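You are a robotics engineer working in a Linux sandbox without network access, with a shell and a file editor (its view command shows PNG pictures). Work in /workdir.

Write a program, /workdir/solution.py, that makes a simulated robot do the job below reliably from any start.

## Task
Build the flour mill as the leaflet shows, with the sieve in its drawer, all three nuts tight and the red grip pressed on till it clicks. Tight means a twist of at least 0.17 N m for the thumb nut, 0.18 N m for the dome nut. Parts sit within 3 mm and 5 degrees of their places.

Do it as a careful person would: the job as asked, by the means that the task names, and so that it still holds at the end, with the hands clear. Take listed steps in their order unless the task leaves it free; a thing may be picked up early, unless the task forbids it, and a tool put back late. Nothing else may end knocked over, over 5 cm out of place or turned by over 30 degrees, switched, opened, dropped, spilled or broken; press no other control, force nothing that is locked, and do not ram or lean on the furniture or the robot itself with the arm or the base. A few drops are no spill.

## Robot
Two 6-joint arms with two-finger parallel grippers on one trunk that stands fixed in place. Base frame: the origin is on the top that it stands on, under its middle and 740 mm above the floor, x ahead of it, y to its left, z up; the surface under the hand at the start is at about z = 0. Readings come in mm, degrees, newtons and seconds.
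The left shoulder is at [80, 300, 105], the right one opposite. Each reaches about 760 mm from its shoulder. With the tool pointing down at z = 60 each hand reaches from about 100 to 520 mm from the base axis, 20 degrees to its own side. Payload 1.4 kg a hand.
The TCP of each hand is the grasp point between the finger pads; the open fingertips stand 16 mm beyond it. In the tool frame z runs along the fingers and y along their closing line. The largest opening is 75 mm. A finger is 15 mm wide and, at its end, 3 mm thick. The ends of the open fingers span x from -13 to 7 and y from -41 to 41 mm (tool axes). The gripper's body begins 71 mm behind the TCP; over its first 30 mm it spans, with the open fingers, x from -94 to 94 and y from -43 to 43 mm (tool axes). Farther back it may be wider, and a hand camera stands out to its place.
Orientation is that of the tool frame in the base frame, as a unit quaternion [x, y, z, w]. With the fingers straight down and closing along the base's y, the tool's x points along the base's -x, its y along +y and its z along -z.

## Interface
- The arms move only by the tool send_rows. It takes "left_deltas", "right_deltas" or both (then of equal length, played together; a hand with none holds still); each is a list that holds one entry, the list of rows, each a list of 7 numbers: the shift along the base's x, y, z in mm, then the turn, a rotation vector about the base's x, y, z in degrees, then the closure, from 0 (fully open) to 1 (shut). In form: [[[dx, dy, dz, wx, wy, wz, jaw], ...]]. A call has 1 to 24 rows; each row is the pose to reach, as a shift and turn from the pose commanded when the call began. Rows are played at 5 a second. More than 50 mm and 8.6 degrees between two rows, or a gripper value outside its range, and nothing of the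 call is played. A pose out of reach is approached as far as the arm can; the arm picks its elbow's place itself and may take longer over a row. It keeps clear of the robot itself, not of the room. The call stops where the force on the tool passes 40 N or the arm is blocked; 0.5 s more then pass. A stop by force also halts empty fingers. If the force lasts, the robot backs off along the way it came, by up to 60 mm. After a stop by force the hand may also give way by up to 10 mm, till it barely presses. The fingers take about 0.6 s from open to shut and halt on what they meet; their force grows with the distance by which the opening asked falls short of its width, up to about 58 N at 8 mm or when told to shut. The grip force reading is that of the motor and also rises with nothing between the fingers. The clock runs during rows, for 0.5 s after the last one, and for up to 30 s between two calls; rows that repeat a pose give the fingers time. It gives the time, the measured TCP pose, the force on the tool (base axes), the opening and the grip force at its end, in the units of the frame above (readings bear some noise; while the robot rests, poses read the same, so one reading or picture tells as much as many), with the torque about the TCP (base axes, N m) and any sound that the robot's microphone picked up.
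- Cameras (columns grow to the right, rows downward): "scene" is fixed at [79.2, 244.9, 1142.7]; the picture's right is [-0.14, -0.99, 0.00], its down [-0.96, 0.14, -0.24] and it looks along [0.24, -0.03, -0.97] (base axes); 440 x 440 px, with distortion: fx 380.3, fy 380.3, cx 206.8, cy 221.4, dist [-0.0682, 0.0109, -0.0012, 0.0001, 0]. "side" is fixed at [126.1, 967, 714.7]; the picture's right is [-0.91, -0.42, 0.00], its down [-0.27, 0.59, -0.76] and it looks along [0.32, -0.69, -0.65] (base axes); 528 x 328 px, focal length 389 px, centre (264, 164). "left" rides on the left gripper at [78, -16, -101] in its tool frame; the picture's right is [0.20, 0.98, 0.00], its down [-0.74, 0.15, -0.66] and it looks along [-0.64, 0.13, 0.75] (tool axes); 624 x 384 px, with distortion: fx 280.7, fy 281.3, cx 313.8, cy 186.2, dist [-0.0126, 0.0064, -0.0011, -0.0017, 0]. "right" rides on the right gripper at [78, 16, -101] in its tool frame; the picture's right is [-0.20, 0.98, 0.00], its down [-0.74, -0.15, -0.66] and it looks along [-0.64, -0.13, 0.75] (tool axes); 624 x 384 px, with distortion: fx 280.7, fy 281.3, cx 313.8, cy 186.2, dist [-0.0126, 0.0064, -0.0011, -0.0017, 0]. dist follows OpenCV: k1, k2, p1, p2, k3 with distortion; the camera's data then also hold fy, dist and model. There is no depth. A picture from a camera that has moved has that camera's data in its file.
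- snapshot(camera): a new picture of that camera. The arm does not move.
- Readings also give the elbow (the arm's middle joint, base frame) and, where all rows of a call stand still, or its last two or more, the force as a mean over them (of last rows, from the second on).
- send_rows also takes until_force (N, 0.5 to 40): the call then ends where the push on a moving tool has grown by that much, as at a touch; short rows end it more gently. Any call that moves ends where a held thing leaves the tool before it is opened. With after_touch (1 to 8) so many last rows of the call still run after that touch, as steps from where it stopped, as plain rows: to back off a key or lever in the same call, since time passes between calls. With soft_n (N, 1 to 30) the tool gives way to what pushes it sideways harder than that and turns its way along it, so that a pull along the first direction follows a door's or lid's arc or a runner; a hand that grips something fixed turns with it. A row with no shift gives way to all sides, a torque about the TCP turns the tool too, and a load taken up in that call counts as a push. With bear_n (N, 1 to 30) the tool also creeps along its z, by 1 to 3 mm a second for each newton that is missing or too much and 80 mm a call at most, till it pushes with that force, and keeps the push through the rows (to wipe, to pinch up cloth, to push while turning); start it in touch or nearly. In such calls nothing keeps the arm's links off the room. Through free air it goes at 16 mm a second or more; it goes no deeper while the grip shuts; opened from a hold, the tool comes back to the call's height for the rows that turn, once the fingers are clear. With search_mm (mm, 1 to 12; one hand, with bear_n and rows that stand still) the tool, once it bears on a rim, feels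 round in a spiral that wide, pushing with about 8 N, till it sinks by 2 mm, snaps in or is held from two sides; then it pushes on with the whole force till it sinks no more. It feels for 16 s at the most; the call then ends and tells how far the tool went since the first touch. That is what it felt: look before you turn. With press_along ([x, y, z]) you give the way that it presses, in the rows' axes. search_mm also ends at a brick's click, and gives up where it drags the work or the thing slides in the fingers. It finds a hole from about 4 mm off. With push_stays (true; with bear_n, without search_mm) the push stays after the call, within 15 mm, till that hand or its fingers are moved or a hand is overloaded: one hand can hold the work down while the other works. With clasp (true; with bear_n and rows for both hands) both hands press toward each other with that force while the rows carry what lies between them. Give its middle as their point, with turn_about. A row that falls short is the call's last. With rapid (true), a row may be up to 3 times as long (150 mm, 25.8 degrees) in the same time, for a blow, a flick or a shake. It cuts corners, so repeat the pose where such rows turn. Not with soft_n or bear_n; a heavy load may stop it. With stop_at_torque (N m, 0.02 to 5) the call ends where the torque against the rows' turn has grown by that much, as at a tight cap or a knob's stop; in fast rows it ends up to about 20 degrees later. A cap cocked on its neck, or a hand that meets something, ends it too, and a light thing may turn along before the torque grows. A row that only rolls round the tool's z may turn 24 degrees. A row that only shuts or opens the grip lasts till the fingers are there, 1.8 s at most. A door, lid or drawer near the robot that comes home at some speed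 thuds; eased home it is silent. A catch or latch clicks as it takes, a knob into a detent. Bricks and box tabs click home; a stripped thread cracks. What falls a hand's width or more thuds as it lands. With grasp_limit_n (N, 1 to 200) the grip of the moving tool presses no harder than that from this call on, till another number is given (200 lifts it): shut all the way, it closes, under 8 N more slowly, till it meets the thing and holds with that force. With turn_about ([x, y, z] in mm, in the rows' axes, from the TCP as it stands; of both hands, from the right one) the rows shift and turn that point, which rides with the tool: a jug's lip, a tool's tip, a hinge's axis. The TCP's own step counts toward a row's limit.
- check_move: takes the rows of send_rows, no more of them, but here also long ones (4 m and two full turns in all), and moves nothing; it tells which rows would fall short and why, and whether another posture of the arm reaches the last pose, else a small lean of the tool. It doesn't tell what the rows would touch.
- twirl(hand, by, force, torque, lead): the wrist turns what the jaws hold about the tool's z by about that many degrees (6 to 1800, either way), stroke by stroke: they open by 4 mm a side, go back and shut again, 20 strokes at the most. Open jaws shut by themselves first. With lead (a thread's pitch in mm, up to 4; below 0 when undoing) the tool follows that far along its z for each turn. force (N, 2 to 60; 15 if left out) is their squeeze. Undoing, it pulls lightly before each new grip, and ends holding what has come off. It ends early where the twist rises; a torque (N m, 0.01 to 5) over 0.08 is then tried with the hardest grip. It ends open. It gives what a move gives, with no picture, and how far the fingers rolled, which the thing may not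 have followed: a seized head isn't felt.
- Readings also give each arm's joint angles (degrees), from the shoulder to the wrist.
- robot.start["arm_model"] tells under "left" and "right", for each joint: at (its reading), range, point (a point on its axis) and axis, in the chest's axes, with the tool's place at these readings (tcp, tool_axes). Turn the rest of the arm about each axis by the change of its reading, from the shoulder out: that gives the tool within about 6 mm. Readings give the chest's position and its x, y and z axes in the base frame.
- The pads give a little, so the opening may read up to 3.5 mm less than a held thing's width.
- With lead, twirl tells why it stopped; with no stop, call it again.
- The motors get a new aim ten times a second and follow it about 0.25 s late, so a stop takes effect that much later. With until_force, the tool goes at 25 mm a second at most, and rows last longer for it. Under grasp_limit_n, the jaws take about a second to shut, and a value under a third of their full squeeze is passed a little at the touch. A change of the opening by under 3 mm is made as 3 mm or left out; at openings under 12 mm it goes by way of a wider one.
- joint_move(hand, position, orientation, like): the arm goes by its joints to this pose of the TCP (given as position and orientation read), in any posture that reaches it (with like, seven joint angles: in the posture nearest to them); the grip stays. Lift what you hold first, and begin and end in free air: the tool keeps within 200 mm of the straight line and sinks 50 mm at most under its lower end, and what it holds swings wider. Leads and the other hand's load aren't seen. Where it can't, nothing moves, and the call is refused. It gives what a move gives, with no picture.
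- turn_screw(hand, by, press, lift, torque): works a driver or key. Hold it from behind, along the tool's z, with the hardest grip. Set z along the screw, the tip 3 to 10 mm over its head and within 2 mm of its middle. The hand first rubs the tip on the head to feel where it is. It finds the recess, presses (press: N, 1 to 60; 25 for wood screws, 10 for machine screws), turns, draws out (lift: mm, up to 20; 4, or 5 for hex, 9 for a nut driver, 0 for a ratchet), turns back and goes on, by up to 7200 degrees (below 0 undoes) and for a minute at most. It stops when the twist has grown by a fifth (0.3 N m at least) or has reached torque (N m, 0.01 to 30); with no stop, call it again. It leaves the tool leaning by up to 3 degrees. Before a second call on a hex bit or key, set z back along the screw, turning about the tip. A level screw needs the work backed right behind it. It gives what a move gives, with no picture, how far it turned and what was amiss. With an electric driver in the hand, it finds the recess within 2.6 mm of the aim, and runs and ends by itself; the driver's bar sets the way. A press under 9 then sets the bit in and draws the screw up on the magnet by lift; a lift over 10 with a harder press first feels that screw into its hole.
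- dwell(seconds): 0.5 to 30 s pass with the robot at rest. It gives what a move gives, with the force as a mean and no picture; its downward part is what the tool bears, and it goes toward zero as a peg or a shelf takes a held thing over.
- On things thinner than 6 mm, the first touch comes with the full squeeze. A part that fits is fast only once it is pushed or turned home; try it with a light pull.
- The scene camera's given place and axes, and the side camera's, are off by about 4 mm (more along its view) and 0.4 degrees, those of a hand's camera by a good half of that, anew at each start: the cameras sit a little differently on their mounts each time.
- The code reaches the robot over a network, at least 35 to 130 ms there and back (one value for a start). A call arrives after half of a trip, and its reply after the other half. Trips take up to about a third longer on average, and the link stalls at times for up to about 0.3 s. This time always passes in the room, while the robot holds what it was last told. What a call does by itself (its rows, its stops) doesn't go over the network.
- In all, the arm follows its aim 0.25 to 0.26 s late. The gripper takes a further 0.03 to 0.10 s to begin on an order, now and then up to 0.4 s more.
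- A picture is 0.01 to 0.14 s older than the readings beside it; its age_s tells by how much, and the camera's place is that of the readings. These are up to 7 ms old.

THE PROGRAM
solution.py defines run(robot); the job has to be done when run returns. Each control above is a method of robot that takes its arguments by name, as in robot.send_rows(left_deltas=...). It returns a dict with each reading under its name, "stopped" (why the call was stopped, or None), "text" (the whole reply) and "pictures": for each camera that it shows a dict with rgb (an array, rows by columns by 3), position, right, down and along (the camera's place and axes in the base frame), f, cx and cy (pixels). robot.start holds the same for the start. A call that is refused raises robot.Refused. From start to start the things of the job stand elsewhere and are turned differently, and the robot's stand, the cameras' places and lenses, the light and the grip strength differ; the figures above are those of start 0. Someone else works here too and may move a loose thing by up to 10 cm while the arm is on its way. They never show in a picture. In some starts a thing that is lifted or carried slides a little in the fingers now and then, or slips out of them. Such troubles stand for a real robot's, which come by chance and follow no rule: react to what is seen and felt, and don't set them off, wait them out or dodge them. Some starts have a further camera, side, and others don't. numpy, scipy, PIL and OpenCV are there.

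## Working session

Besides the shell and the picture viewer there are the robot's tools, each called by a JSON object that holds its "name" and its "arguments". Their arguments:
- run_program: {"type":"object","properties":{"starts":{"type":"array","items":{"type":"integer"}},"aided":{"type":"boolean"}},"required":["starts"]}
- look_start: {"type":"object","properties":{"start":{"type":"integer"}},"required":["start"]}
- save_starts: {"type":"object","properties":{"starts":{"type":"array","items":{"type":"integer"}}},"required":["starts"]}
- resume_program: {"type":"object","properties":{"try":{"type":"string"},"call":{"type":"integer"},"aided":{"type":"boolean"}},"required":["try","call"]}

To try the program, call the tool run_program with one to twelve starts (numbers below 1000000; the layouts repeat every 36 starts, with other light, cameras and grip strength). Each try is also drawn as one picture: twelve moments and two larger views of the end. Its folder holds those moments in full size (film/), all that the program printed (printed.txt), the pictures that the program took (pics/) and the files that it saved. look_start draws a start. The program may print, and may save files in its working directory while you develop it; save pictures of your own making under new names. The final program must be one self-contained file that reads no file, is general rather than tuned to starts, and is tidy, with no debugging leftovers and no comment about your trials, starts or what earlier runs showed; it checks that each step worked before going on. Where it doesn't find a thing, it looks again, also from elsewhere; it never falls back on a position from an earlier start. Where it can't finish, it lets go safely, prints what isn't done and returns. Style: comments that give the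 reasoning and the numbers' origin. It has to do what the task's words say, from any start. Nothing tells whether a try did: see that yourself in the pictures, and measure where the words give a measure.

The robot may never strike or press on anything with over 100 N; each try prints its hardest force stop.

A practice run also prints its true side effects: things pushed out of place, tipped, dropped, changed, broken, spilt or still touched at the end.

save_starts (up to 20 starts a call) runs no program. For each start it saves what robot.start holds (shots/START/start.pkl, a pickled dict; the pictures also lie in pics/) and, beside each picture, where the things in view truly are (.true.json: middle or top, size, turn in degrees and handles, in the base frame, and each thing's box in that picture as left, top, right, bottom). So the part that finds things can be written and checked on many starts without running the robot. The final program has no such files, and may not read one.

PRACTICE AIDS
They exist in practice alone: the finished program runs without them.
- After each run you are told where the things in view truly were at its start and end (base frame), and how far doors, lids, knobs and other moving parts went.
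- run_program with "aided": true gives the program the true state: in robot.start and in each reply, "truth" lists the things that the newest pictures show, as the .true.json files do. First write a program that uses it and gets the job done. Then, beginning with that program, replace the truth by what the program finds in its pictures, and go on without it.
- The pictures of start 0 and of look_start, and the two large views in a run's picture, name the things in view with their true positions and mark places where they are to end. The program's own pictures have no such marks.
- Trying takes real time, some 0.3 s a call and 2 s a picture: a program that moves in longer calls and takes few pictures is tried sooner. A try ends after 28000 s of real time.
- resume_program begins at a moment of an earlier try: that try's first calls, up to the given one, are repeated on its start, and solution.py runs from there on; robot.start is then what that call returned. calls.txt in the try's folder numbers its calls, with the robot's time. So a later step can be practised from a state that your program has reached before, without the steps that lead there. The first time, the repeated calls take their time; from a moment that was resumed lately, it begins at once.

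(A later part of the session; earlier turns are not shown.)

```bash
cd /workdir; cat src/p55_clear.py; cat src/p50_arm.py
```

```text
# ----------------------------------------------------------------------------
# Keeping clear of things.
# ----------------------------------------------------------------------------


class Body:
    """Solids with points on their edges, for measuring the gap to another body."""

    def __init__(self, solids, gap=6.0):
        self.solids = [s for s in solids if s.reach > 0 and s.colour]
        self.points = skin(self.solids, gap)
        self.middle = (self.points.min(0) + self.points.max(0)) / 2
        self.reach = norm(self.points - self.middle, axis=1).max()

    def distance(self, points, enough):
        """The least distance of the points from this body, or `enough` if it is more."""
        points = points[np.square(points - self.middle).sum(1) < (self.reach + enough) ** 2]
        for solid in self.solids if len(points) else ():
            near = points[np.square(points - solid.middle).sum(1) < (solid.reach + max(enough, 0)) ** 2]
            if len(near):
                enough = min(enough, solid.distance(near).min())
        return enough

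    def gap(self, T, other, other_T, enough):
        D = inverse(T) @ other_T
        if norm(carry(D, other.middle) - self.middle) > self.reach + other.reach + enough:
            return enough
        enough = self.distance(carry(D, other.points), enough)
        return other.distance(carry(inverse(D), self.points), enough)


@functools.lru_cache(maxsize=None)
def body_of(kind):
    return Body(SHAPES[kind])


@functools.lru_cache(maxsize=None)
def fingers_body(opening):
    return Body([Hull(c, "hand") for side in (-1, 1) for c in finger_corners(side, opening)], 8.0)


# The rails, the motor on the roll axis and the camera on its boom, as the other hand's camera shows them.
PALM = Body([box(-94, 10, -45, 45, -100, -62, "hand"), tube(32, 0, -170, -100, "hand", (-44, 0)),
             box(0, 75, -30, 30, -135, -108, "hand"), box(68, 100, -35, 35, -135, -95, "hand")], 12.0)
LINK_RADIUS = 42.0
# The robot refuses poses with its rails within 60 mm of its own upper arm's axis, or its camera within 36.
OWN_ROOM = np.where(PALM.points[::3, :1] > 12, 36.0, 60.0)


def link_points(base, q, first=1):
    """Points along the middles of an arm's links. The last link bends out round the wrist's yaw motor."""
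    _, points, axes = linkage(q)
    points = carry(base, [*points[first:4], points[4] + 55 * axes[4], points[4]])
    return np.vstack([a + np.outer(np.linspace(0, 1, int(norm(b - a) / 25) + 2), b - a)
                      for a, b in zip(points, points[1:])])


class Space:
    """What one arm has to keep clear of, as things stand now. If `alone`, the other arm is taken to be
    parked, and if joint readings are given for it, to stand at those."""

    def __init__(self, arm, without=(), more=(), alone=False, other_at=None):
        world = arm.world
        self.arm, self.base = arm, arm.base.pose
        self.bodies = [(body_of(t.kind), t.pose) for t in world.things
                       if t.known and t not in without and not any(map(t.rides_on, [arm.tool, *without]))]
        other = world.other(arm)
        q = other.joints.truly(PARKED[other.side] if alone else other.joints.read if other_at is None else other_at)
        T = other.base.pose @ linkage(q)[0]
        self.bodies += [*world.obstacles, *world.clutter, *more, (PALM, T), (fingers_body(round(other.width)), T)]
        self.links = link_points(other.base.pose, q, 0)
        self.middles = np.array([carry(T, body.middle) for body, T in self.bodies])
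        self.reaches = np.array([body.reach for body, _ in self.bodies])

    def gap_of(self, body, T, enough):
        near = norm(self.middles - carry(T, body.middle), axis=1) < self.reaches + body.reach + enough
        for i in np.flatnonzero(near):
            enough = body.gap(T, *self.bodies[i], enough)
        return enough

    def gap(self, q, opening, load=(), enough=15.0, tips=True):
        """The least gap at these joint readings. `load` lists (body, pose in the tool's frame).
        Without `tips` the fingers and the load may be at the table."""
        q = self.arm.joints.truly(q)
        T = self.base @ linkage(q)[0]
        links = link_points(self.base, q)
        for body, at in [(PALM, T), (fingers_body(round(opening)), T)] + [(b, T @ G) for b, G in load]:
            if tips or body is PALM:
                enough = min(enough, carry(at, body.points)[:, 2].min())
            # The palm is allowed 4 mm less, as the big joints' errors act on it by a long lever.
            enough = self.gap_of(body, at, enough + 4) - 4 if body is PALM else self.gap_of(body, at, enough)
        own = np.vstack([self.base[:3, 3] - np.outer((0, 35, 70), UP), links[:9]])
        hand = carry(T, PALM.points[::3])
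        enough = min(enough, (cdist(hand, own) - OWN_ROOM).min(), cdist(hand, self.links).min() - LINK_RADIUS - 10,
                     cdist(links, self.links).min() - 2 * LINK_RADIUS - 10)
        near = cdist(self.middles, links).min(1) < self.reaches + LINK_RADIUS + enough
        for i in np.flatnonzero(near):
            body, at = self.bodies[i]
            enough = body.distance(carry(inverse(at), links), enough + LINK_RADIUS) - LINK_RADIUS
        return enough

    def free_between(self, q0, q1, margin, opening, load):
        """Is the straight way in joint space clear? The wider a gap, the longer the next stride."""
        speed = np.abs(q1 - q0) @ np.radians([560, 560, 420, 260, 210, 150])  # bounds any point's way
        t = 0.0
        while t < 1:
            gap = self.gap(q0 + t * (q1 - q0), opening, load, 60.0)
            if gap < margin:
                return False
            t += max(10.0, 1.5 * (gap - margin)) / max(speed, 1.0)
        return True

    def route(self, goal, random):
        """Joint readings to go through to the goal: straight if it is near, else over the top."""
        arm = self.arm
        opening, load, start = arm.width, arm.load(), arm.joints.read
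        gaps = [self.gap(q, opening, load, 16.0) for q in (start, goal)]
        if gaps[1] < 0:
            raise Trouble("no room for the hand")

        def raised(q, height, inward=0.0):
            T = self.base @ linkage(q)[0]
            out = heading(arm.radial(T[:3, 3]))
            T = shifted(T, UP * height - out * inward)
            for lean in (0, 8, 16, 24, 32, 44)[:3 if arm.keeps_level() else 6]:  # leaning out reaches higher
                high = arm.joints_for(turned(T, np.cross(out, UP) * lean, T[:3, 3]))
                if joint_room(high) > 2:
                    return high
            return None

        @functools.lru_cache(maxsize=None)
        def free(a, b, margin):
            for end, gap in zip((start, goal), gaps):
                if tuple(end) in (a, b):  # a leg can't be any clearer than its ends
                    margin = min(margin, gap - 2)
            return self.free_between(np.array(a), np.array(b), margin, opening, load)

        ends = [(self.base @ linkage(q)[0])[:3, 3] for q in (start, goal)]
        ways = [[raised(q, max(0, level - end[2]), inward) for q, end in zip((start, goal), ends)]
                for inward in (0, 60) for level in (130, 170, 210, 250, 290, 320)]
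        if norm(ends[1] - ends[0]) < 120 or min(end[2] for end in ends) > 100:
            ways.insert(0, [])
        for margin in (14.0, 8.0, 4.0, 1.5):
            for t in random.uniform(0.2, 0.8, 50):
                ways.append([raised(start, random.uniform(10, 200), random.uniform(-40, 100)),
                             raised(start + t * (goal - start), random.uniform(40, 260), random.uniform(-40, 160)),
                             raised(goal, random.uniform(10, 200), random.uniform(-40, 100))])
            for way in ways:
                way = [start] + [q for q in way if q is not None] + [goal]
                legs = [(tuple(a), tuple(b)) for a, b in zip(way, way[1:])]
                if (all(self.gap(q, opening, load, margin + 1) >= margin for q in way[1:-1])
                        and all(free(*leg, margin) for leg in legs[:1] + legs[:0:-1])):
                    return way[1:]
        raise Trouble("no clear way")
# ----------------------------------------------------------------------------
# Moving an arm. Poses here are true poses as far as the belief knows them;
# they are turned into the robot's own terms only when rows are sent.
# ----------------------------------------------------------------------------


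class Trouble(Exception):
    """A step did not work; it may be tried again."""


class Lost(Trouble):
    """A thing is not where it was believed to be."""

    def __init__(self, thing, how="is not where it was"):
        super().__init__(f"the {thing.kind} {how}")
        self.thing = thing


STIFFNESS = np.radians([80, 80, 80, 10, 10, 10])  # N m a degree, from pressing on the table
WEIGHTS = {"ring": 2.7, "drawer": 1.7, "crank": 1.2, "hopper": 1.0, "shaft": 1.0}  # N, as the arm feels them
SLACK = np.array([0.6, 0.6, 0.6, 0.17, 0.17, 0.17])  # what the arm's error model leaves unexplained


def lookout(azimuth, roll):
    """Joint readings with the hand 225 mm up and drawn in, from where its camera overlooks the table."""
    return np.array([azimuth, -8, 88, 85, 0, roll], float)


PARKED = {"left": lookout(62, -100), "right": lookout(-60, 100)}


def straining(q, point, force):
    """Joint aims so far beyond q that a point of the tool, if it is stopped, bears with just this force.
    Aiming along the force instead would push sideways too, as the wrist gives more than the arm."""
    tool, points, axes = linkage(q)
    torques = np.cross(axes, carry(tool, point) - points) @ force / 1000
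    return np.clip(q + torques / STIFFNESS, JOINT_LOW, JOINT_HIGH)


def read_pose(reply, side):
    return pose(reply[side + "_position"], Rotation.from_quat(reply[side + "_orientation"]).as_matrix())


class Arm:
    def __init__(self, world, side):
        self.world, self.side, belief = world, side, world.belief
        start = world.robot.start
        self.origin = pose(ARM_BASE[side])
        self.aim = self.read = read_pose(start, side)  # commanded and measured pose, in the robot's terms
        self.base = Frame(belief, None, self.origin, [5, 5, 5, 1, 1, 0.3])
        self.joints = Joints(belief, self.base)
        self.joints.set(solve_joints(inverse(self.origin) @ self.read))
        self.tool = Frame(belief, self.joints, np.eye(4), SLACK)
        self.mount = inverse(self.read) @ Picture(start["pictures"][side]).reported
        self.eye = Frame(belief, self.tool, self.mount, [1.4, 1.4, 3.2, 0.2, 0.2, 0.2])
        self.opening = self.width = float(start[side + "_gripper_width"])  # asked and measured
        self.force, self.torque = np.zeros(3), np.zeros(3)
        self.held, self.clasp = None, 0.0  # the thing in the fingers and their width on it

    @property
    def pose(self):
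        return self.tool.pose

    def note(self, read):
        """Take in a new reading. The farther the arm went, the less the old slack tells of the new."""
        q = solve_joints(inverse(self.origin) @ read)
        if q is None:
            return
        way = norm(q - self.joints.read)
        self.read = read
        self.joints.set(q)
        if way > 0.1:
            keep, cov, rows = math.exp(-way / 20), self.world.belief.cov, self.tool.rows
            cov[rows, :] *= keep
            cov[:, rows] *= keep
            self.tool.local = nudged(np.eye(4), keep * difference(self.tool.local, np.eye(4)))
            self.tool.loosen(SLACK * math.sqrt(1 - keep * keep))
            self.joints.loosen([0.004 * math.sqrt(way)] * 6 + [0] * 6)

    def joints_for(self, T):
        """The joint readings at which the tool truly stands at T; None where it can't."""
        q = solve_joints(inverse(self.base.pose) @ T @ inverse(self.tool.local))
        return None if q is None else 2 * q - self.joints.truly(q - self.joints.errors[:6]) - self.joints.errors[:6]

    def load(self):
        return [(body_of(t.kind), inverse(self.pose) @ t.pose) for t in self.world.things if t.rides_on(self.tool)]

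    def keeps_level(self):
        return len(self.load()) > 1

    def radial(self, place):
        return bearing(place - self.origin[:3, 3])

    def command(self, q):
        return self.origin @ linkage(q)[0]

    def rows(self, aims, openings):
        return [[*(T[:3, 3] - self.aim[:3, 3]).tolist(), *turn_vector(T[:3, :3] @ self.aim[:3, :3].T).tolist(),
                 float(np.clip(1 - opening / FULL_OPENING, 0, 1))] for T, opening in zip(aims, openings)]

    def send(self, aims, openings=None, **options):
        """Play rows; returns why they stopped early, if they did."""
        openings = openings or [self.opening] * len(aims)
        for i in range(0, len(aims), 24):
            part = slice(i, i + 24)
            reply = self.world.call("send_rows", **{self.side + "_deltas": [self.rows(aims[part], openings[part])]},
                                    **options)
            stopped = reply["stopped"] or next((key for key in reply if "out of reach" in key), None)
            self.aim, self.opening = aims[part][-1], openings[part][-1]
            if stopped:
                self.aim = self.read  # a stop sets the robot's command to where the tool is
            if self.held and self.opening == 0 and self.width < self.clasp - max(1.0, self.clasp / 3):
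                thing, self.held = self.held, None
                thing.hand_to(None)
                thing.known = False
                raise Lost(thing, "has slipped out of the fingers")
            if stopped:
                return stopped
        return None

    def grip(self, opening, **options):
        self.send([self.aim], [opening], **options)
        return self.width

    def release(self, play):
        """Open by so much a side. First the strain is taken off the arm, or the freed hand would spring."""
        self.held = None
        self.glide(self.read, 6)
        self.grip(opened(self.width, play))

    def follow(self, corners, step=30.0, turn=6.0):
        """Go through these joint readings, straight between them in joint space."""
        way = [solve_joints(inverse(self.origin) @ self.aim)]
        for goal in corners:
            probe = [self.command(q) for q in np.linspace(way[-1], goal, 9)]
            moves = np.array([difference(b, a) for a, b in zip(probe, probe[1:])])
            n = int(8.3 * max(norm(moves[:, :3], axis=1).max() / step, norm(moves[:, 3:], axis=1).max() / turn)) + 1
            way += list(np.linspace(way[-1], goal, n + 1)[1:])
        # Stretched out, the soft arm swings with a period of about a second: it is eased in and out.
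        n = len(way) - 1
        marks = np.unique(np.r_[0.4, np.arange(1, n), n - np.array([1.45, 0.6, 0.3, 0.1, 0])].clip(0.4))
        aims = [self.command(np.array([np.interp(mark, range(n + 1), q) for q in np.transpose(way)])) for mark in marks]
        return self.send(aims + aims[-1:])

    def go(self, goal):
        """To these joint readings, round whatever is in the way."""
        pace = (30, 6) if self.held else (45, 8)
        stopped = self.follow(map(self.laden, Space(self).route(goal, self.world.random)), *pace)
        if stopped:
            raise Trouble(f"the {self.side} arm was stopped on its way: {stopped}")

    def travel(self, T):
        self.go(self.reachable(T))

    def park(self):
        if norm(self.joints.read - PARKED[self.side]) > 8:
            self.go(PARKED[self.side])

    def reachable(self, T):
        q = self.joints_for(T)
        if joint_room(q) < 0.3:
            raise Trouble("out of reach")
        return q

    def aim_for(self, T):
        return self.command(self.reachable(T))

    def laden(self, q):
        """The joint aims that bring the arm to q in spite of its load's weight."""
        if not self.held:
            return q
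        middle = carry(self.held.local, body_of(self.held.kind).middle)
        return straining(q, middle, UP * WEIGHTS.get(self.held.kind, 0.0))

    def strain(self):
        """How far the command lies beyond the tool, but for what the load's weight explains."""
        return (self.aim - self.command(self.laden(self.joints.read)))[:3, 3]

    def line_to(self, aim, step, start=None):
        start = self.aim if start is None else start
        move = difference(aim, start)
        n = int(max(norm(move[:3]) / step, norm(move[3:]) / 4.0)) + 1
        return [between(start, aim, k / n) for k in range(1, n + 1)]

    def move(self, T, step=15.0, **options):
        """Straight to the true pose T."""
        return self.glide(self.command(self.laden(self.reachable(T))), step, **options)

    def withdraw(self, height):
        """Up from where the fingers are; at the end of the arm's reach also back along them."""
        back = -unit(self.pose[:3, 2] * (1, 1, 0))
        for share, slope in itertools.product((1.0, 0.6, 0.3), (0.0, 0.4, 1.0)):
            T = shifted(self.pose, (UP + back * slope) * height * share)
            if joint_room(self.joints_for(T)) > 0.5:
                return self.move(T)
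        return None

    def push(self, T, step=15.0, **options):
        """Move the command by as much as the tool is short of T, keeping the lag that friction gives."""
        want = self.aim_for(T)
        aim = pose(self.aim[:3, 3] + want[:3, 3] - self.read[:3, 3],
                   want[:3, :3] @ self.read[:3, :3].T @ self.aim[:3, :3])
        return self.glide(aim, step, **options)

    def pressing(self, aim, point, force):
        q = solve_joints(inverse(self.origin) @ aim)
        if q is None:
            raise Trouble("out of reach")
        return self.command(straining(q, point, force))

    def glide(self, aim, step, **options):
        aims = self.line_to(aim, step)
        return self.send(aims + aims[-1:], **options)


def between(T0, T1, t):
    return nudged(T0, difference(T1, T0) * t)
```

```bash
cd /workdir; cat src/p60_world.py; cat src/p64_survey.py
```

```text
# ----------------------------------------------------------------------------
# The world as the program knows it, and how pictures improve that.
# ----------------------------------------------------------------------------

KIT = ["leaflet", "leaflet", "case", "drawer", "sieve", "rack", "shaft", "pillar", "pillar", "cone", "ring",
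       "hopper", "bridge", "thumb nut", "thumb nut", "bush", "spacer", "crank", "dome nut", "grip"]
TALL = ("shaft", "pillar")
# How far parts that have been put in may be off their seats, in mm and degrees: the drawer may stand
# out, the bridge may jam askew, a pillar can't lean on its rod, and the crank turns freely.
PLAY = {"sieve": (1.5, 1.5, 2, 2, 2, 1), "drawer": (0.5, 5, 0.3, 0.3, 0.3, 0.5), "bridge": (0.5, 0.5, 5, 3, 4, 0.5),
        "pillar": (0.3, 0.3, 5, 0.3, 0.3, 0), "crank": (0.8, 0.8, 3, 3, 3, 7)}

# The robot's own fixed parts, as the scene camera shows them: the mast, and the arms' feet and plates.
STAND = [tube(56, 0, 0, 70, "robot"), tube(36, 0, 70, 700, "robot"),
         *(tube(42, 0, 0, 105, "robot", (60, y)) for y in (-300, 300)),
         *(box(24, 98, y - 103, y + 103, 0, 8, "robot") for y in (-300, 300))]
WALL = box(695, 750, -800, 800, 0, 600, "room")
# Behind the left arm a counter, with things on it, begins where the table ends.
COUNTER = box(-300, 15, 0, 500, 0, 450, "room")


def pose_spread(shifts, turns, about):
    """Nudges of one sigma each, as columns, with the turns taken about a point."""
    return adjoint(pose(about)) @ np.diag([*shifts, *turns])


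def rests(kind):
    """The angles at which a thing can rest on the table; the shaft is too slim to stand."""
    return [0] * (kind != "shaft") + list(dict.fromkeys(fall.lean for fall in FALLS if fall.kind == kind))


def rest_of(kind, T):
    return min([0, *rests(kind)], key=lambda lean: abs(lean - lean_of(T)))


@functools.lru_cache(maxsize=None)
def resting(kind, lean):
    """The pose of a thing on the table that is tipped about its y axis, with its middle over the origin."""
    body, T = body_of(kind), pose(axes=ry(lean))
    return shifted(T, -np.r_[carry(T, body.middle)[:2], carry(T, body.points)[:, 2].min()])


def laid(kind, T):
    """The pose in which a thing that is nearly at T rests on the table."""
    (x, y, _), lean = carry(T, body_of(kind).middle), rest_of(kind, T)
    return upright(x, y, 0, bearing(T[:3, 2]) if lean else yaw_of(T)) @ resting(kind, lean)


def lying(kind, shift, turn, lean=0):
    """The spread, as nudges of one sigma each, of a thing that rests on the table."""
    if lean in (0, 180):
        return np.diag([shift, shift, 0.05, 0.05, 0.05, 0 if kind in ROUND else turn])
    T = resting(kind, lean)
    tip = 0.3 if kind in TALL else 3
    return adjoint(inverse(T)) @ pose_spread((shift, shift, 0.4), (0, tip, turn), carry(T, body_of(kind).middle))


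def lay(thing, T, shift, turn):
    thing.put(None, laid(thing.kind, T), lying(thing.kind, shift, turn, rest_of(thing.kind, T)))


def in_rack(thing, rack, y):
    thing.put(rack, pose((0, y, RACK_FLOOR)), [0.8, 0.8, 0.5, 1, 1, 0])


def fallen(thing):
    """The angle at which a thing lies on the table, 0 if it stands or is not on the table."""
    return 0 if thing.parent else rest_of(thing.kind, thing.pose)


class World:
    def __init__(self, robot):
        self.robot, self.belief = robot, Belief()
        self.random = np.random.default_rng(0)
        self.things = [Thing(self.belief, kind) for kind in KIT]
        racked = [self.the("shaft"), *self.all("pillar")]
        for thing, (_, y) in zip(racked, RACKED):
            in_rack(thing, self.the("rack"), y)
        self.table_end = pose((0, 415, 0))  # to the left, the table reaches past the arm's plate at least
        self.obstacles = [(Body([solid], 14.0), np.eye(4)) for solid in (*STAND[:2], *STAND[4:], WALL)]
        self.obstacles.append((Body([COUNTER], 14.0), self.table_end))
        self.arms = {side: Arm(self, side) for side in ARM_BASE}
        self.builder, self.helper = self.arms["left"], self.arms["right"]
        self.overhead = Frame(self.belief, None, Picture(robot.start["pictures"]["scene"]).reported,
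                              [4, 4, 8, 0.5, 0.5, 0.5])
        self.tones, self.seen, self.heard = {}, {}, ""
        self.attempt = 0  # how often the present step has failed
        self.shunned = []  # poses of the tool at which taking a thing has failed
        self.clutter, self.field = [], None  # strange things, and the part of the table that the kit lay on

    @property
    def leeway(self):
        """By so many mm a plan may cut the usual gaps, once a step has failed with them."""
        return min(self.attempt, 3)

    def all(self, kind):
        return [thing for thing in self.things if thing.kind == kind]

    def the(self, kind):
        return self.all(kind)[0]

    def loose(self):
        """The parts that lie on the table."""
        return [t for t in self.things if t.known and not t.parent and t.kind not in ("case", "rack", "leaflet")]

    def other(self, arm):
        return next(a for a in self.arms.values() if a is not arm)

    def holder(self, thing):
        return next((arm for arm in self.arms.values() if arm.held is thing), None)

    def call(self, name, **arguments):
        try:
            reply = getattr(self.robot, name)(**arguments)
        except self.robot.Refused as refusal:
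            raise Trouble(f"{name} was refused: {refusal}") from None
        self.heard += str(reply.get("heard") or "")
        for side, arm in self.arms.items():
            if side + "_position" in reply:
                arm.note(read_pose(reply, side))
                arm.width = float(reply[side + "_gripper_width"])
                arm.force = np.array(reply.get(side + "_mean force", reply[side + "_wrist_force"]), float)
                arm.torque = np.array(reply[side + "_ft_torque"], float)
        return reply

    def hiders(self, but=None):
        """All that may stand between a camera and a thing."""
        bodies = [(t.solids, t.pose) for t in self.things if t.known and t is not but]
        return bodies + [(hand_solids(round(arm.width, 1)), arm.pose) for arm in self.arms.values()]

    def balance(self, picture, camera, eye):
        """Cameras differ in brightness and colour cast, so colours are judged against the table's."""
        pixels = np.stack(np.meshgrid(*(np.arange(4, n, 12) for n in picture.size)), -1).reshape(-1, 2)
        rays = picture.rays(pixels) @ eye[:3, :3].T
        x, y, _ = (eye[:3, 3] - rays * (eye[2, 3] / np.minimum(rays[:, 2:], -1e-6))).T
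        bare = (x > 0) & (x < 500) & (np.abs(y) < 500)
        bare[bare] = cast(self.hiders(), eye[:3, 3], rays[bare])[1] < 0
        if bare.sum() > 60 or camera not in self.tones and bare.any():
            self.tones[camera] = np.median(picture.tone[pixels[bare, 1], pixels[bare, 0]], axis=0)
        picture.table = self.tones.get(camera, np.median(picture.tone, axis=(0, 1)))

    def snapshot(self, arm=None):
        """A picture from an arm's camera, or else from the scene camera."""
        camera = arm.side if arm else "scene"
        picture = Picture(self.call("snapshot", camera=camera)["pictures"][camera])
        if arm:
            arm.note(picture.reported @ inverse(arm.mount))  # given to more digits than the reading
        self.balance(picture, camera, (arm.eye if arm else self.overhead).pose)
        return picture

    def set_mount(self, arm, picture):
        """The fingers are at a known place in the tool's frame: they show how the camera sits."""
        link = self.belief.link(arm.tool, arm.eye)
        found = fit(picture, arm.eye.pose, hand_solids(round(arm.width, 1)), arm.pose, [],
                    link @ self.belief.cov @ link.T, self.random)
        if found and found.edge > 0.4:
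            self.belief.learn(link, found.weight, found.pull)

    def doubts(self, thing):
        """What may have happened to a thing unseen, as (nudge, covariance): a slide between the fingers,
        a push on the table, or a part not being quite down."""
        if self.holder(thing):
            slide = adjoint(inverse(thing.local)) @ pose_spread((3, 0.3, 3), (0.5, 5, 0.5), (0, 0, FINGER_TIP - 4))
            along = np.diag(np.square([0, 0, 10 if thing.kind in TALL else 2, 0, 0, 0]))
            return [(np.zeros(6), slide @ slide.T + along)]
        if not thing.parent:
            spread = lying(thing.kind, 6, 12 if fallen(thing) else 5, fallen(thing))
            return [(np.zeros(6), spread @ spread.T)]
        nudges = [np.zeros(6)]
        if thing.kind == "sieve":  # it may hang on the drawer's rim by any side, with the other on a ledge or the floor
            nudges += [np.r_[0, 0, 11, 13.5 * heading(angle)] for angle in (0, 90, 180, 270)]
            nudges += [np.array([-7, 0, 0, 0, 31, 0]) * side + (0, 0, 1.5, 0, 0, 0) for side in (-1, 1)]
        return [(nudge, np.diag(np.square(PLAY.get(thing.kind, (0.5, 0.5, 4, 2, 2, 0))))) for nudge in nudges]

    def measure(self, picture, eye, thing, wary=False):
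        """Fit one thing to a picture and learn from it. True if it was seen, False if it is not
        where it should be, None if too little of it is in view. When wary, wider searches are made too."""
        link, hiders = self.belief.link(thing, eye), self.hiders(thing)
        cov = link @ self.belief.cov @ link.T

        def attempt(nudge, doubt):
            return fit(picture, eye.pose, thing.solids, nudged(thing.pose, nudge), hiders, cov + doubt, self.random)

        found, mishap = attempt(np.zeros(6), 0), None
        if found is None or found.count < 20:
            return None
        for doubt in self.doubts(thing) if wary or thing.kind == "crank" else ():
            wide = attempt(*doubt)
            if wide and wide.good and wide.count > 0.5 * found.count and wide.score > found.score + 0.06:
                found, mishap = wide, doubt
        if mishap:
            thing.correct(mishap[0])
            self.belief.cov[thing.rows, thing.rows] += mishap[1]
        self.log_fit(picture, eye, thing, found, bool(mishap))
        if found.good:
            self.belief.learn(self.belief.link(thing, eye), found.weight, found.pull)
        undecided = found.count < 40 and thing.kind not in ROUND or found.edge > 0.55 and found.surprise < 36
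        return True if found.good else None if undecided else False

    def log_fit(self, *details):
        pass

    def look(self, arm, *wanted, extra=2):
        """Take a picture with a hand's camera and measure the wanted things, after the `extra` others
        that show largest, which steady the estimate. Tells whether all the wanted ones were seen."""
        picture = self.snapshot(arm)
        eye = inverse(arm.eye.pose)
        sizes = {}
        for thing in self.things:
            body = body_of(thing.kind)
            middle = carry(eye @ thing.pose, body.middle)
            near = 0 < middle[2] < 420 and picture.inside(picture.project(middle))
            if thing in wanted or near and thing.known and thing.kind != "leaflet":
                sizes[thing] = body.reach / norm(middle) * (1.0 if thing.solids[0].colour in TONES else 0.2)
        order = sorted(sizes, key=sizes.get, reverse=True)
        spare = [thing for thing in order if thing not in wanted][extra:]
        self.seen = {thing: self.measure(picture, arm.eye, thing, thing in wanted[:1])
                     for thing in order if thing not in spare}
        return all(self.seen[thing] for thing in wanted)
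# ----------------------------------------------------------------------------
# Looking over the table.
# ----------------------------------------------------------------------------

# Azimuth and roll of the lookouts. Between them they see each place from two sides or more.
LOOKOUTS = {"right": ((65, 0), (55, -70), (0, 20), (-60, 100)),
            "left": ((-65, 0), (-45, 100), (-10, 0), (50, 0), (62, -100))}


def look_round(world, arm, lookouts):
    """Views from those of the lookouts that the arm can get to."""
    views = []
    for azimuth, roll in lookouts:
        with contextlib.suppress(Trouble):
            arm.go(lookout(azimuth, roll))
            views.append(View(world, arm))
    return views


def tour(world, turn=0):
    """Views from all lookouts, or from others that lie so many degrees aside, and from above."""
    views = []
    for side, lookouts in LOOKOUTS.items():
        arm = world.arms[side]
        views += look_round(world, arm, [(azimuth + turn, roll * (1 - abs(turn) / 40) - 2 * turn)
                                         for azimuth, roll in lookouts])
        arm.park()
    return views + [View(world)]


def rise(arm):
    """From the start pose straight up to above everything, leaning out just as far as that needs."""
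    x, y, _ = arm.read[:3, 3]
    arm.follow([solve_joints(inverse(arm.origin) @ pose((x, y, z), ry(-lean) @ FINGERS_DOWN))
                for z, lean in ((135, 2), (170, 9), (205, 16), (232, 22))] + [lookout(0, 0)])


def make_out(world, views):
    """Find all things in pictures whose cameras may be degrees off. The scene camera is off least, so
    the large things that it shows come first and set the other cameras right."""
    things = [thing for thing in world.things if thing.kind not in TALL]
    if not any(thing.known for thing in things):
        locate(world, views[-1:], [thing for thing in things if thing.kind in LANDMARKS])
    learn_from(world, views, world.things)
    locate(world, views, things)
    learn_from(world, views, world.things)


def survey(world):
    for side, arm in world.arms.items():
        world.set_mount(arm, Picture(world.robot.start["pictures"][side]))
        rise(arm)
    views = []
    for turn in (0, 20, -20):
        views += tour(world, turn)
        make_out(world, views)
        if all(thing.known for thing in world.things):
            break
    missing = [thing.kind for thing in world.things if not thing.known and thing.kind != "leaflet"]
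    if missing:
        raise Trouble("not found: " + ", ".join(missing))
    find_clutter(world, views)
    kit = np.vstack([carry(t.pose, body_of(t.kind).points)[:, :2] for t in world.things if t.kind != "leaflet"])
    world.field = ConvexHull(kit).equations
    world.table_end[1, 3] = max(world.table_end[1, 3], kit[:, 1].max() + 20)


def close_views(world, thing):
    """Views from two sides, near enough to tell which way up and which way round a thing lies."""
    body, views = body_of(thing.kind), []
    top = carry(thing.pose, body.middle) * (1, 1, 0) + UP * min(2 * body.reach, 75)
    for arm in sorted(world.arms.values(), key=lambda a: abs(norm((top - a.origin[:3, 3])[:2]) - 330)):
        for side in (-1, 1):
            for height, back, lean, turn in ((25, 0, 15, 55), (60, 0, 25, 40), (110, 0, 35, 22), (25, 60, 40, 15),
                                             (25, 110, 40, 15), (60, 170, 40, 15)):
                yaw = arm.radial(top) + side * turn
                q = arm.joints_for(leaning(top + UP * height - heading(yaw) * back, yaw, lean))
                if joint_room(q) > 2 and Space(arm, alone=True).gap(q, arm.width, arm.load()) > 12:
                    world.other(arm).park()
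                    arm.go(q)
                    views.append(View(world, arm))
                    break
        if views:
            break
    return views


def search(world, thing):
    """Look for a lost thing on the table: first round where it was, then everywhere."""
    last, rack = thing.place, world.the("rack")
    for kind, y in RACKED:
        if kind == thing.kind and not thing.known and norm(carry(inverse(rack.pose), last)[:2] - (0, y)) < 10:
            in_rack(thing, rack, y)  # it may have slid back into its hole
            thing.known = True
    arm = min(world.arms.values(), key=lambda a: norm(a.origin[:2, 3] - last[:2]))
    nearest = min(world.arms.values(), key=lambda a: norm(a.pose[:2, 3] - last[:2]))
    views = [View(world, nearest)]
    world.other(arm).park()
    azimuth = float(np.clip(arm.radial(last), -75, 75))
    for turn in (None, 0, 20):
        if turn is None:
            views += look_round(world, arm, [(azimuth - 15, 55), (azimuth + 15, -55)]) + [View(world)]
        else:
            views = views + tour(world, turn)
        if learn_from(world, views[-10:], world.things)[thing] > 1:
            if thing.misses(last) < 2:
                world.note("found", thing.kind, "where it was")
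                return True
            views += close_views(world, thing)  # it shows there, yet it keeps being missed
        locate(world, views, [thing], any_way_up=True)
        if thing.known and thing.kind in {"crank", *(fall.kind for fall in FALLS)}:
            views += close_views(world, thing)
            learn_from(world, views[-2:], [t for t in world.things if t is not thing])
            locate(world, views, [thing], any_way_up=True)
        if thing.known:
            learn_from(world, views, [thing])
            world.note("found", thing.kind, thing.place, "moved", round(norm(thing.place[:2] - last[:2])), "lean", fallen(thing))
            return True
    return False
```

```bash
cd /workdir; grep -nE "^[0-9]+ t=[0-9.]+ r[0-9.]+ r " runs/051_start20/log.txt | cut -c1-200 | awk 'NR>3' | head -60; ls runs/051_start35/film; cat dev/ck.py
```

```text
6:7 t=17.4 r0.8 r 13 d [ 120.1 -253.2   -6.8  -19.    -9.9   32.6] j0.00  got [ 118.9 -252.4   -7.9] [-18.9  -9.6  31.9] z 224.4 w 74.9 0.0 F [-0.1  0.2 -0.3] M [-0.01, -0.01, -0.03]  
7:9 t=21.1 r1.0 r 14 d [-132.1 -252.3   12.7  -16.7    9.6   17.9] j0.00  got [-129.2 -252.5   13.2] [-16.6   9.5  18.1] z 237.6 w 74.9 0.1 F [ 0.5 -0.4 -0.1] M [0.03, 0.0, -0.04]  
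694:521 t=826.7 r0.3 r 1 d [0. 0. 0. 0. 0. 0.] j0.47  got [0. 0. 0.] [0. 0. 0.] z 237.8 w 40.0 0.1 F [-0.1 -0.2 -0.1] M [-0.01, 0.03, -0.06]  
695:522 t=832.4 r1.5 r 24 d [242.8 580.9 -24.9  33.  -12.9  84.6] j0.47  got [244.  577.3 -23.2] [ 32.8 -13.   84.6] z 214.6 w 40.0 0.0 F [-4.5 -3.4 -4.3] M [-0.01, -0.03, -0.04]  
696:523 t=836.5 r1.0 r 17 d [-302.2  196.1 -123.1   -6.3   17.2   35.1] j0.47  got [-303.5  199.8 -121.7] [-5.9 17.3 35.1] z 92.9 w 40.0 0.1 F [0.4 0.8 1.4] M [0.0, -0.01, -0.02]  
698:525 t=838.0 r0.4 r 5 d [ -0.8   1.  -38.1  -0.    0.1   0. ] j0.47 {'until_force': 14} got [ -0.6   0.8 -16. ] [-0.2 -0.1  0.1] z 76.9 w 40.0 0.1 F [1.1 0.4 1.6] M [-0.03, 0.03, 0.0] ["right hand 
701:526 t=838.9 r0.3 r 2 d [0. 0. 0. 0. 0. 0.] j0.47  got [0.5 0.3 0. ] [ 0.1  0.  -0.1] z 76.9 w 40.0 0.1 F [0.1 0.8 0.9] M [-0.01, 0.0, 0.0]  
702:527 t=839.9 r0.2 r 1 d [0. 0. 0. 0. 0. 0.] j0.31  got [ 0.  -2.  -4.2] [-0.5  0.1 -0.1] z 72.7 w 51.8 0.1 F [ 0.   0.2 -0.4] M [-0.01, -0.02, -0.01]  
703:528 t=841.3 r0.4 r 4 d [ 0.8 -3.2 40.6 -0.4  0.1 -0.1] j0.31  got [-1.  -2.3 45.2] [0.1 0.1 0.1] z 117.9 w 51.8 0.0 F [-3.1 -8.3 -3.3] M [0.11, 0.01, 0.09]  
706:529 t=858.9 r3.6 r 24 d [ 265.7 -667.7  104.7  -26.1  -22.7  -85.9] j0.31  got [ 268.6 -667.6  100.3] [-25.8 -22.5 -86. ] z 218.2 w 51.8 0.0 F [ 5.1 -1.1  1.5] M [0.01, 0.0, -0.09]  
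707:530 t=862.1 r0.9 r 13 d [-206.4 -107.4   15.7   -8.3    7.1  -30.2] j0.31  got [-205.6 -107.6   17.1] [ -8.6   7.2 -30.1] z 235.3 w 51.8 0.1 F [ 0.  -1.1  0.9] M [0.01, -0.06, -0.02]  
1065:806 t=1280.1 r0.3 r 1 d [0. 0. 0. 0. 0. 0.] j0.68  got [0.1 0.1 0. ] [0. 0. 0.] z 234.8 w 24.1 0.1 F [-0.1 -0.   0.2] M [0.01, 0.01, 0.0]  
1066:807 t=1285.8 r1.2 r 24 d [459.  435.6  21.7  33.2 -48.   20. ] j0.68  got [457.5 433.9  22. ] [ 32.9 -47.8  20. ] z 256.8 w 24.1 0.1 F [-4.9 -1.6 -2.7] M [-0.04, -0.03, 0.03]  
1067:808 t=1289.8 r0.9 r 17 d [-208.1  433.1   10.3   37.1    8.8   32.7] j0.68  got [-206.4  433.2   12.6] [37.3  8.3 32.8] z 269.4 w 24.1 0.1 F [-1.3 -2.5  0.1] M [0.01, -0.03, -0.03]  
1069:810 t=1292.5 r0.7 r 5 d [ -2.4   3.3 -39.3   0.1  -0.2   0.2] j0.68 {'until_force': 14} got [ -1.2   4.9 -47.4] [-0.2  0.2  0.2] z 222.0 w 24.1 0.1 F [ 2.7  2.7 -0.3] M [-0.04, -0.01, 0.0]  
1071:812 t=1294.2 r0.4 r 3 d [  1.4   2.  -12.1  -4.4   3.6   1.6] j0.68 {'until_force': 14} got [-1.4  2.  -3.4] [-3.7  3.3  1.8] z 218.6 w 24.1 0.0 F [-2.4 -3.7  0.1] M [0.02, -0.04, -0.03]  
1073:814 t=1295.9 r0.5 r 2 d [ 2.8 -0.7 -7.2 -0.  -0.   0. ] j0.68  got [ 3.1 -0.4 -8.7] [-0.2  0.1 -0.1] z 209.9 w 24.1 0.0 F [5.1 8.4 2.6] M [-0.05, 0.07, -0.09]  
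1074:815 t=1296.9 r1.2 r 1 d [0. 0. 0. 0. 0. 0.] j1.00  got [-0.5  0.5 -0.8] [0. 0. 0.] z 209.1 w 6.8 53.4 F [-1.6 -1.8  0.3] M [0.04, -0.1, -0.05]  
1075:816 t=1298.1 r1.4 r 3 d [ 0.  0. -6.  0.  0.  0.] j1.00  got [ 0.4  0.4 -1. ] [ 0.7 -0.3  0.1] z 208.1 w 6.8 53.1 F [0.6 1.5 1.2] M [-0.06, -0.04, 0.01]  
1119:844 t=1374.9 r3.4 r 6 d [-1.2  3.8 13.9 -0.8 -9.3  1.6] j1.00  got [-1.5  4.4  9.4] [-0.8 -7.9  1.3] z 219.4 w 6.8 53.4 F [5.2 7.  3.2] M [0.02, 0.09, 0.02]  
1120:845 t=1376.0 r1.8 r 3 d [-3.4  2.1  0.   0.   0.   0. ] j1.00  got [-0.9  0.9 -0.5] [ 0.  -0.1 -0.2] z 218.9 w 6.8 52.6 F [ 0.2 -1.2 -1. ] M [0.05, 0.08, 0.06]  
1174:880 t=1433.0 r1.6 r 2 d [ 2.4  1.1  2.9  1.1 -0.8  0.3] j1.00  got [ 1.6 -0.2 -0.6] [ 0.1 -0.  -0.1] z 221.5 w 6.8 53.3 F [-4.9 -6.1 -1.5] M [-0.05, 0.02, 0.02]  
1175:881 t=1434.0 r0.9 r 1 d [0. 0. 0. 0. 0. 0.] j0.75  got [0.5 0.4 2.8] [ 0.6 -0.5 -0. ] z 224.3 w 18.7 0.1 F [-0.1 -0.2  0.1] M [-0.05, 0.0, 0.0]  
1176:882 t=1434.9 r0.3 r 4 d [ 2.  -0.8 36.9  0.7 -0.5 -0.1] j0.75  got [ 0.8 -0.4 22.7] [ 1.2 -0.7  0. ] z 247.0 w 18.7 0.0 F [-3.6 -4.5 -2.7] M [0.06, -0.04, -0.04] ['right hand out of reach, approa
1180:885 t=1442.2 r1.5 r 24 d [  78.7 -778.     1.1  -65.3    6.4  -47.1] j0.75  got [  81.8 -776.7   -5.2] [-65.2   7.2 -47.5] z 242.1 w 18.7 0.0 F [ 4.2 -2.   1.3] M [0.0, -0.05, -0.06]  
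1181:886 t=1446.4 r1.2 r 18 d [-332.2 -102.3  -10.2   -3.    30.6  -13. ] j0.75  got [-333.6 -103.9  -10. ] [ -3.4  30.4 -12.7] z 232.1 w 18.7 0.0 F [ 1.  -0.7 -0.3] M [0.0, -0.02, -0.03]  
00_0s.png
01_45s.png
02_118s.png
03_171s.png
04_244s.png
05_350s.png
06_533s.png
07_742s.png
08_915s.png
09_1072s.png
10_1323s.png
11_1412s.png
"""load a checkpoint's world"""
import sys,pickle; sys.path.insert(0,'/workdir/dev')
import mill; from mill import *
np.set_printoptions(precision=1,suppress=True,linewidth=170)
World.note=lambda s,*a:print('   ',*a)
def load(run,n):
    _,(w,i)=pickle.load(open(f'/workdir/runs/{run}/ck_{n:02d}.pkl','rb'))
    for t in w.things: t.solids=SHAPES[t.kind]
    return w
def why(space,q,opening,load=()):
    """which body is nearest"""
    out=[]; bodies=space.bodies; names=[]
    w=space.arm.world
    for b,T in bodies:
        names.append(next((t.kind for t in w.things if t.known and body_of(t.kind) is b),b.solids[0].colour))
    q=space.arm.joints.truly(q); T=space.base@linkage(q)[0]; links=link_points(space.base,q)
    for nm,body,at in [('palm',PALM,T),('fingers',fingers_body(round(opening)),T)]:
        out+=[(round(body.gap(at,b,B,30)-4*(body is PALM),1),nm,n) for (b,B),n in zip(bodies,names)]
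        out.append((round(carry(at,body.points)[:,2].min(),1),nm,'table'))
    own=np.vstack([space.base[:3,3]-np.outer((0,35,70),UP),links[:9]]); hand=carry(T,PALM.points[::3])
    out+=[(round((cdist(hand,own)-OWN_ROOM).min(),1),'palm','own'),(round(cdist(hand,space.links).min()-LINK_RADIUS-10,1),'palm','otherarm'),(round(cdist(links,space.links).min()-2*LINK_RADIUS-10,1),'links','otherarm')]
    out+=[(round(b.distance(carry(inverse(B),links),30+LINK_RADIUS)-LINK_RADIUS,1),'links',n) for (b,B),n in zip(bodies,names)]
    return [(float(a),b,c) for a,b,c in sorted(out)[:3]]
```

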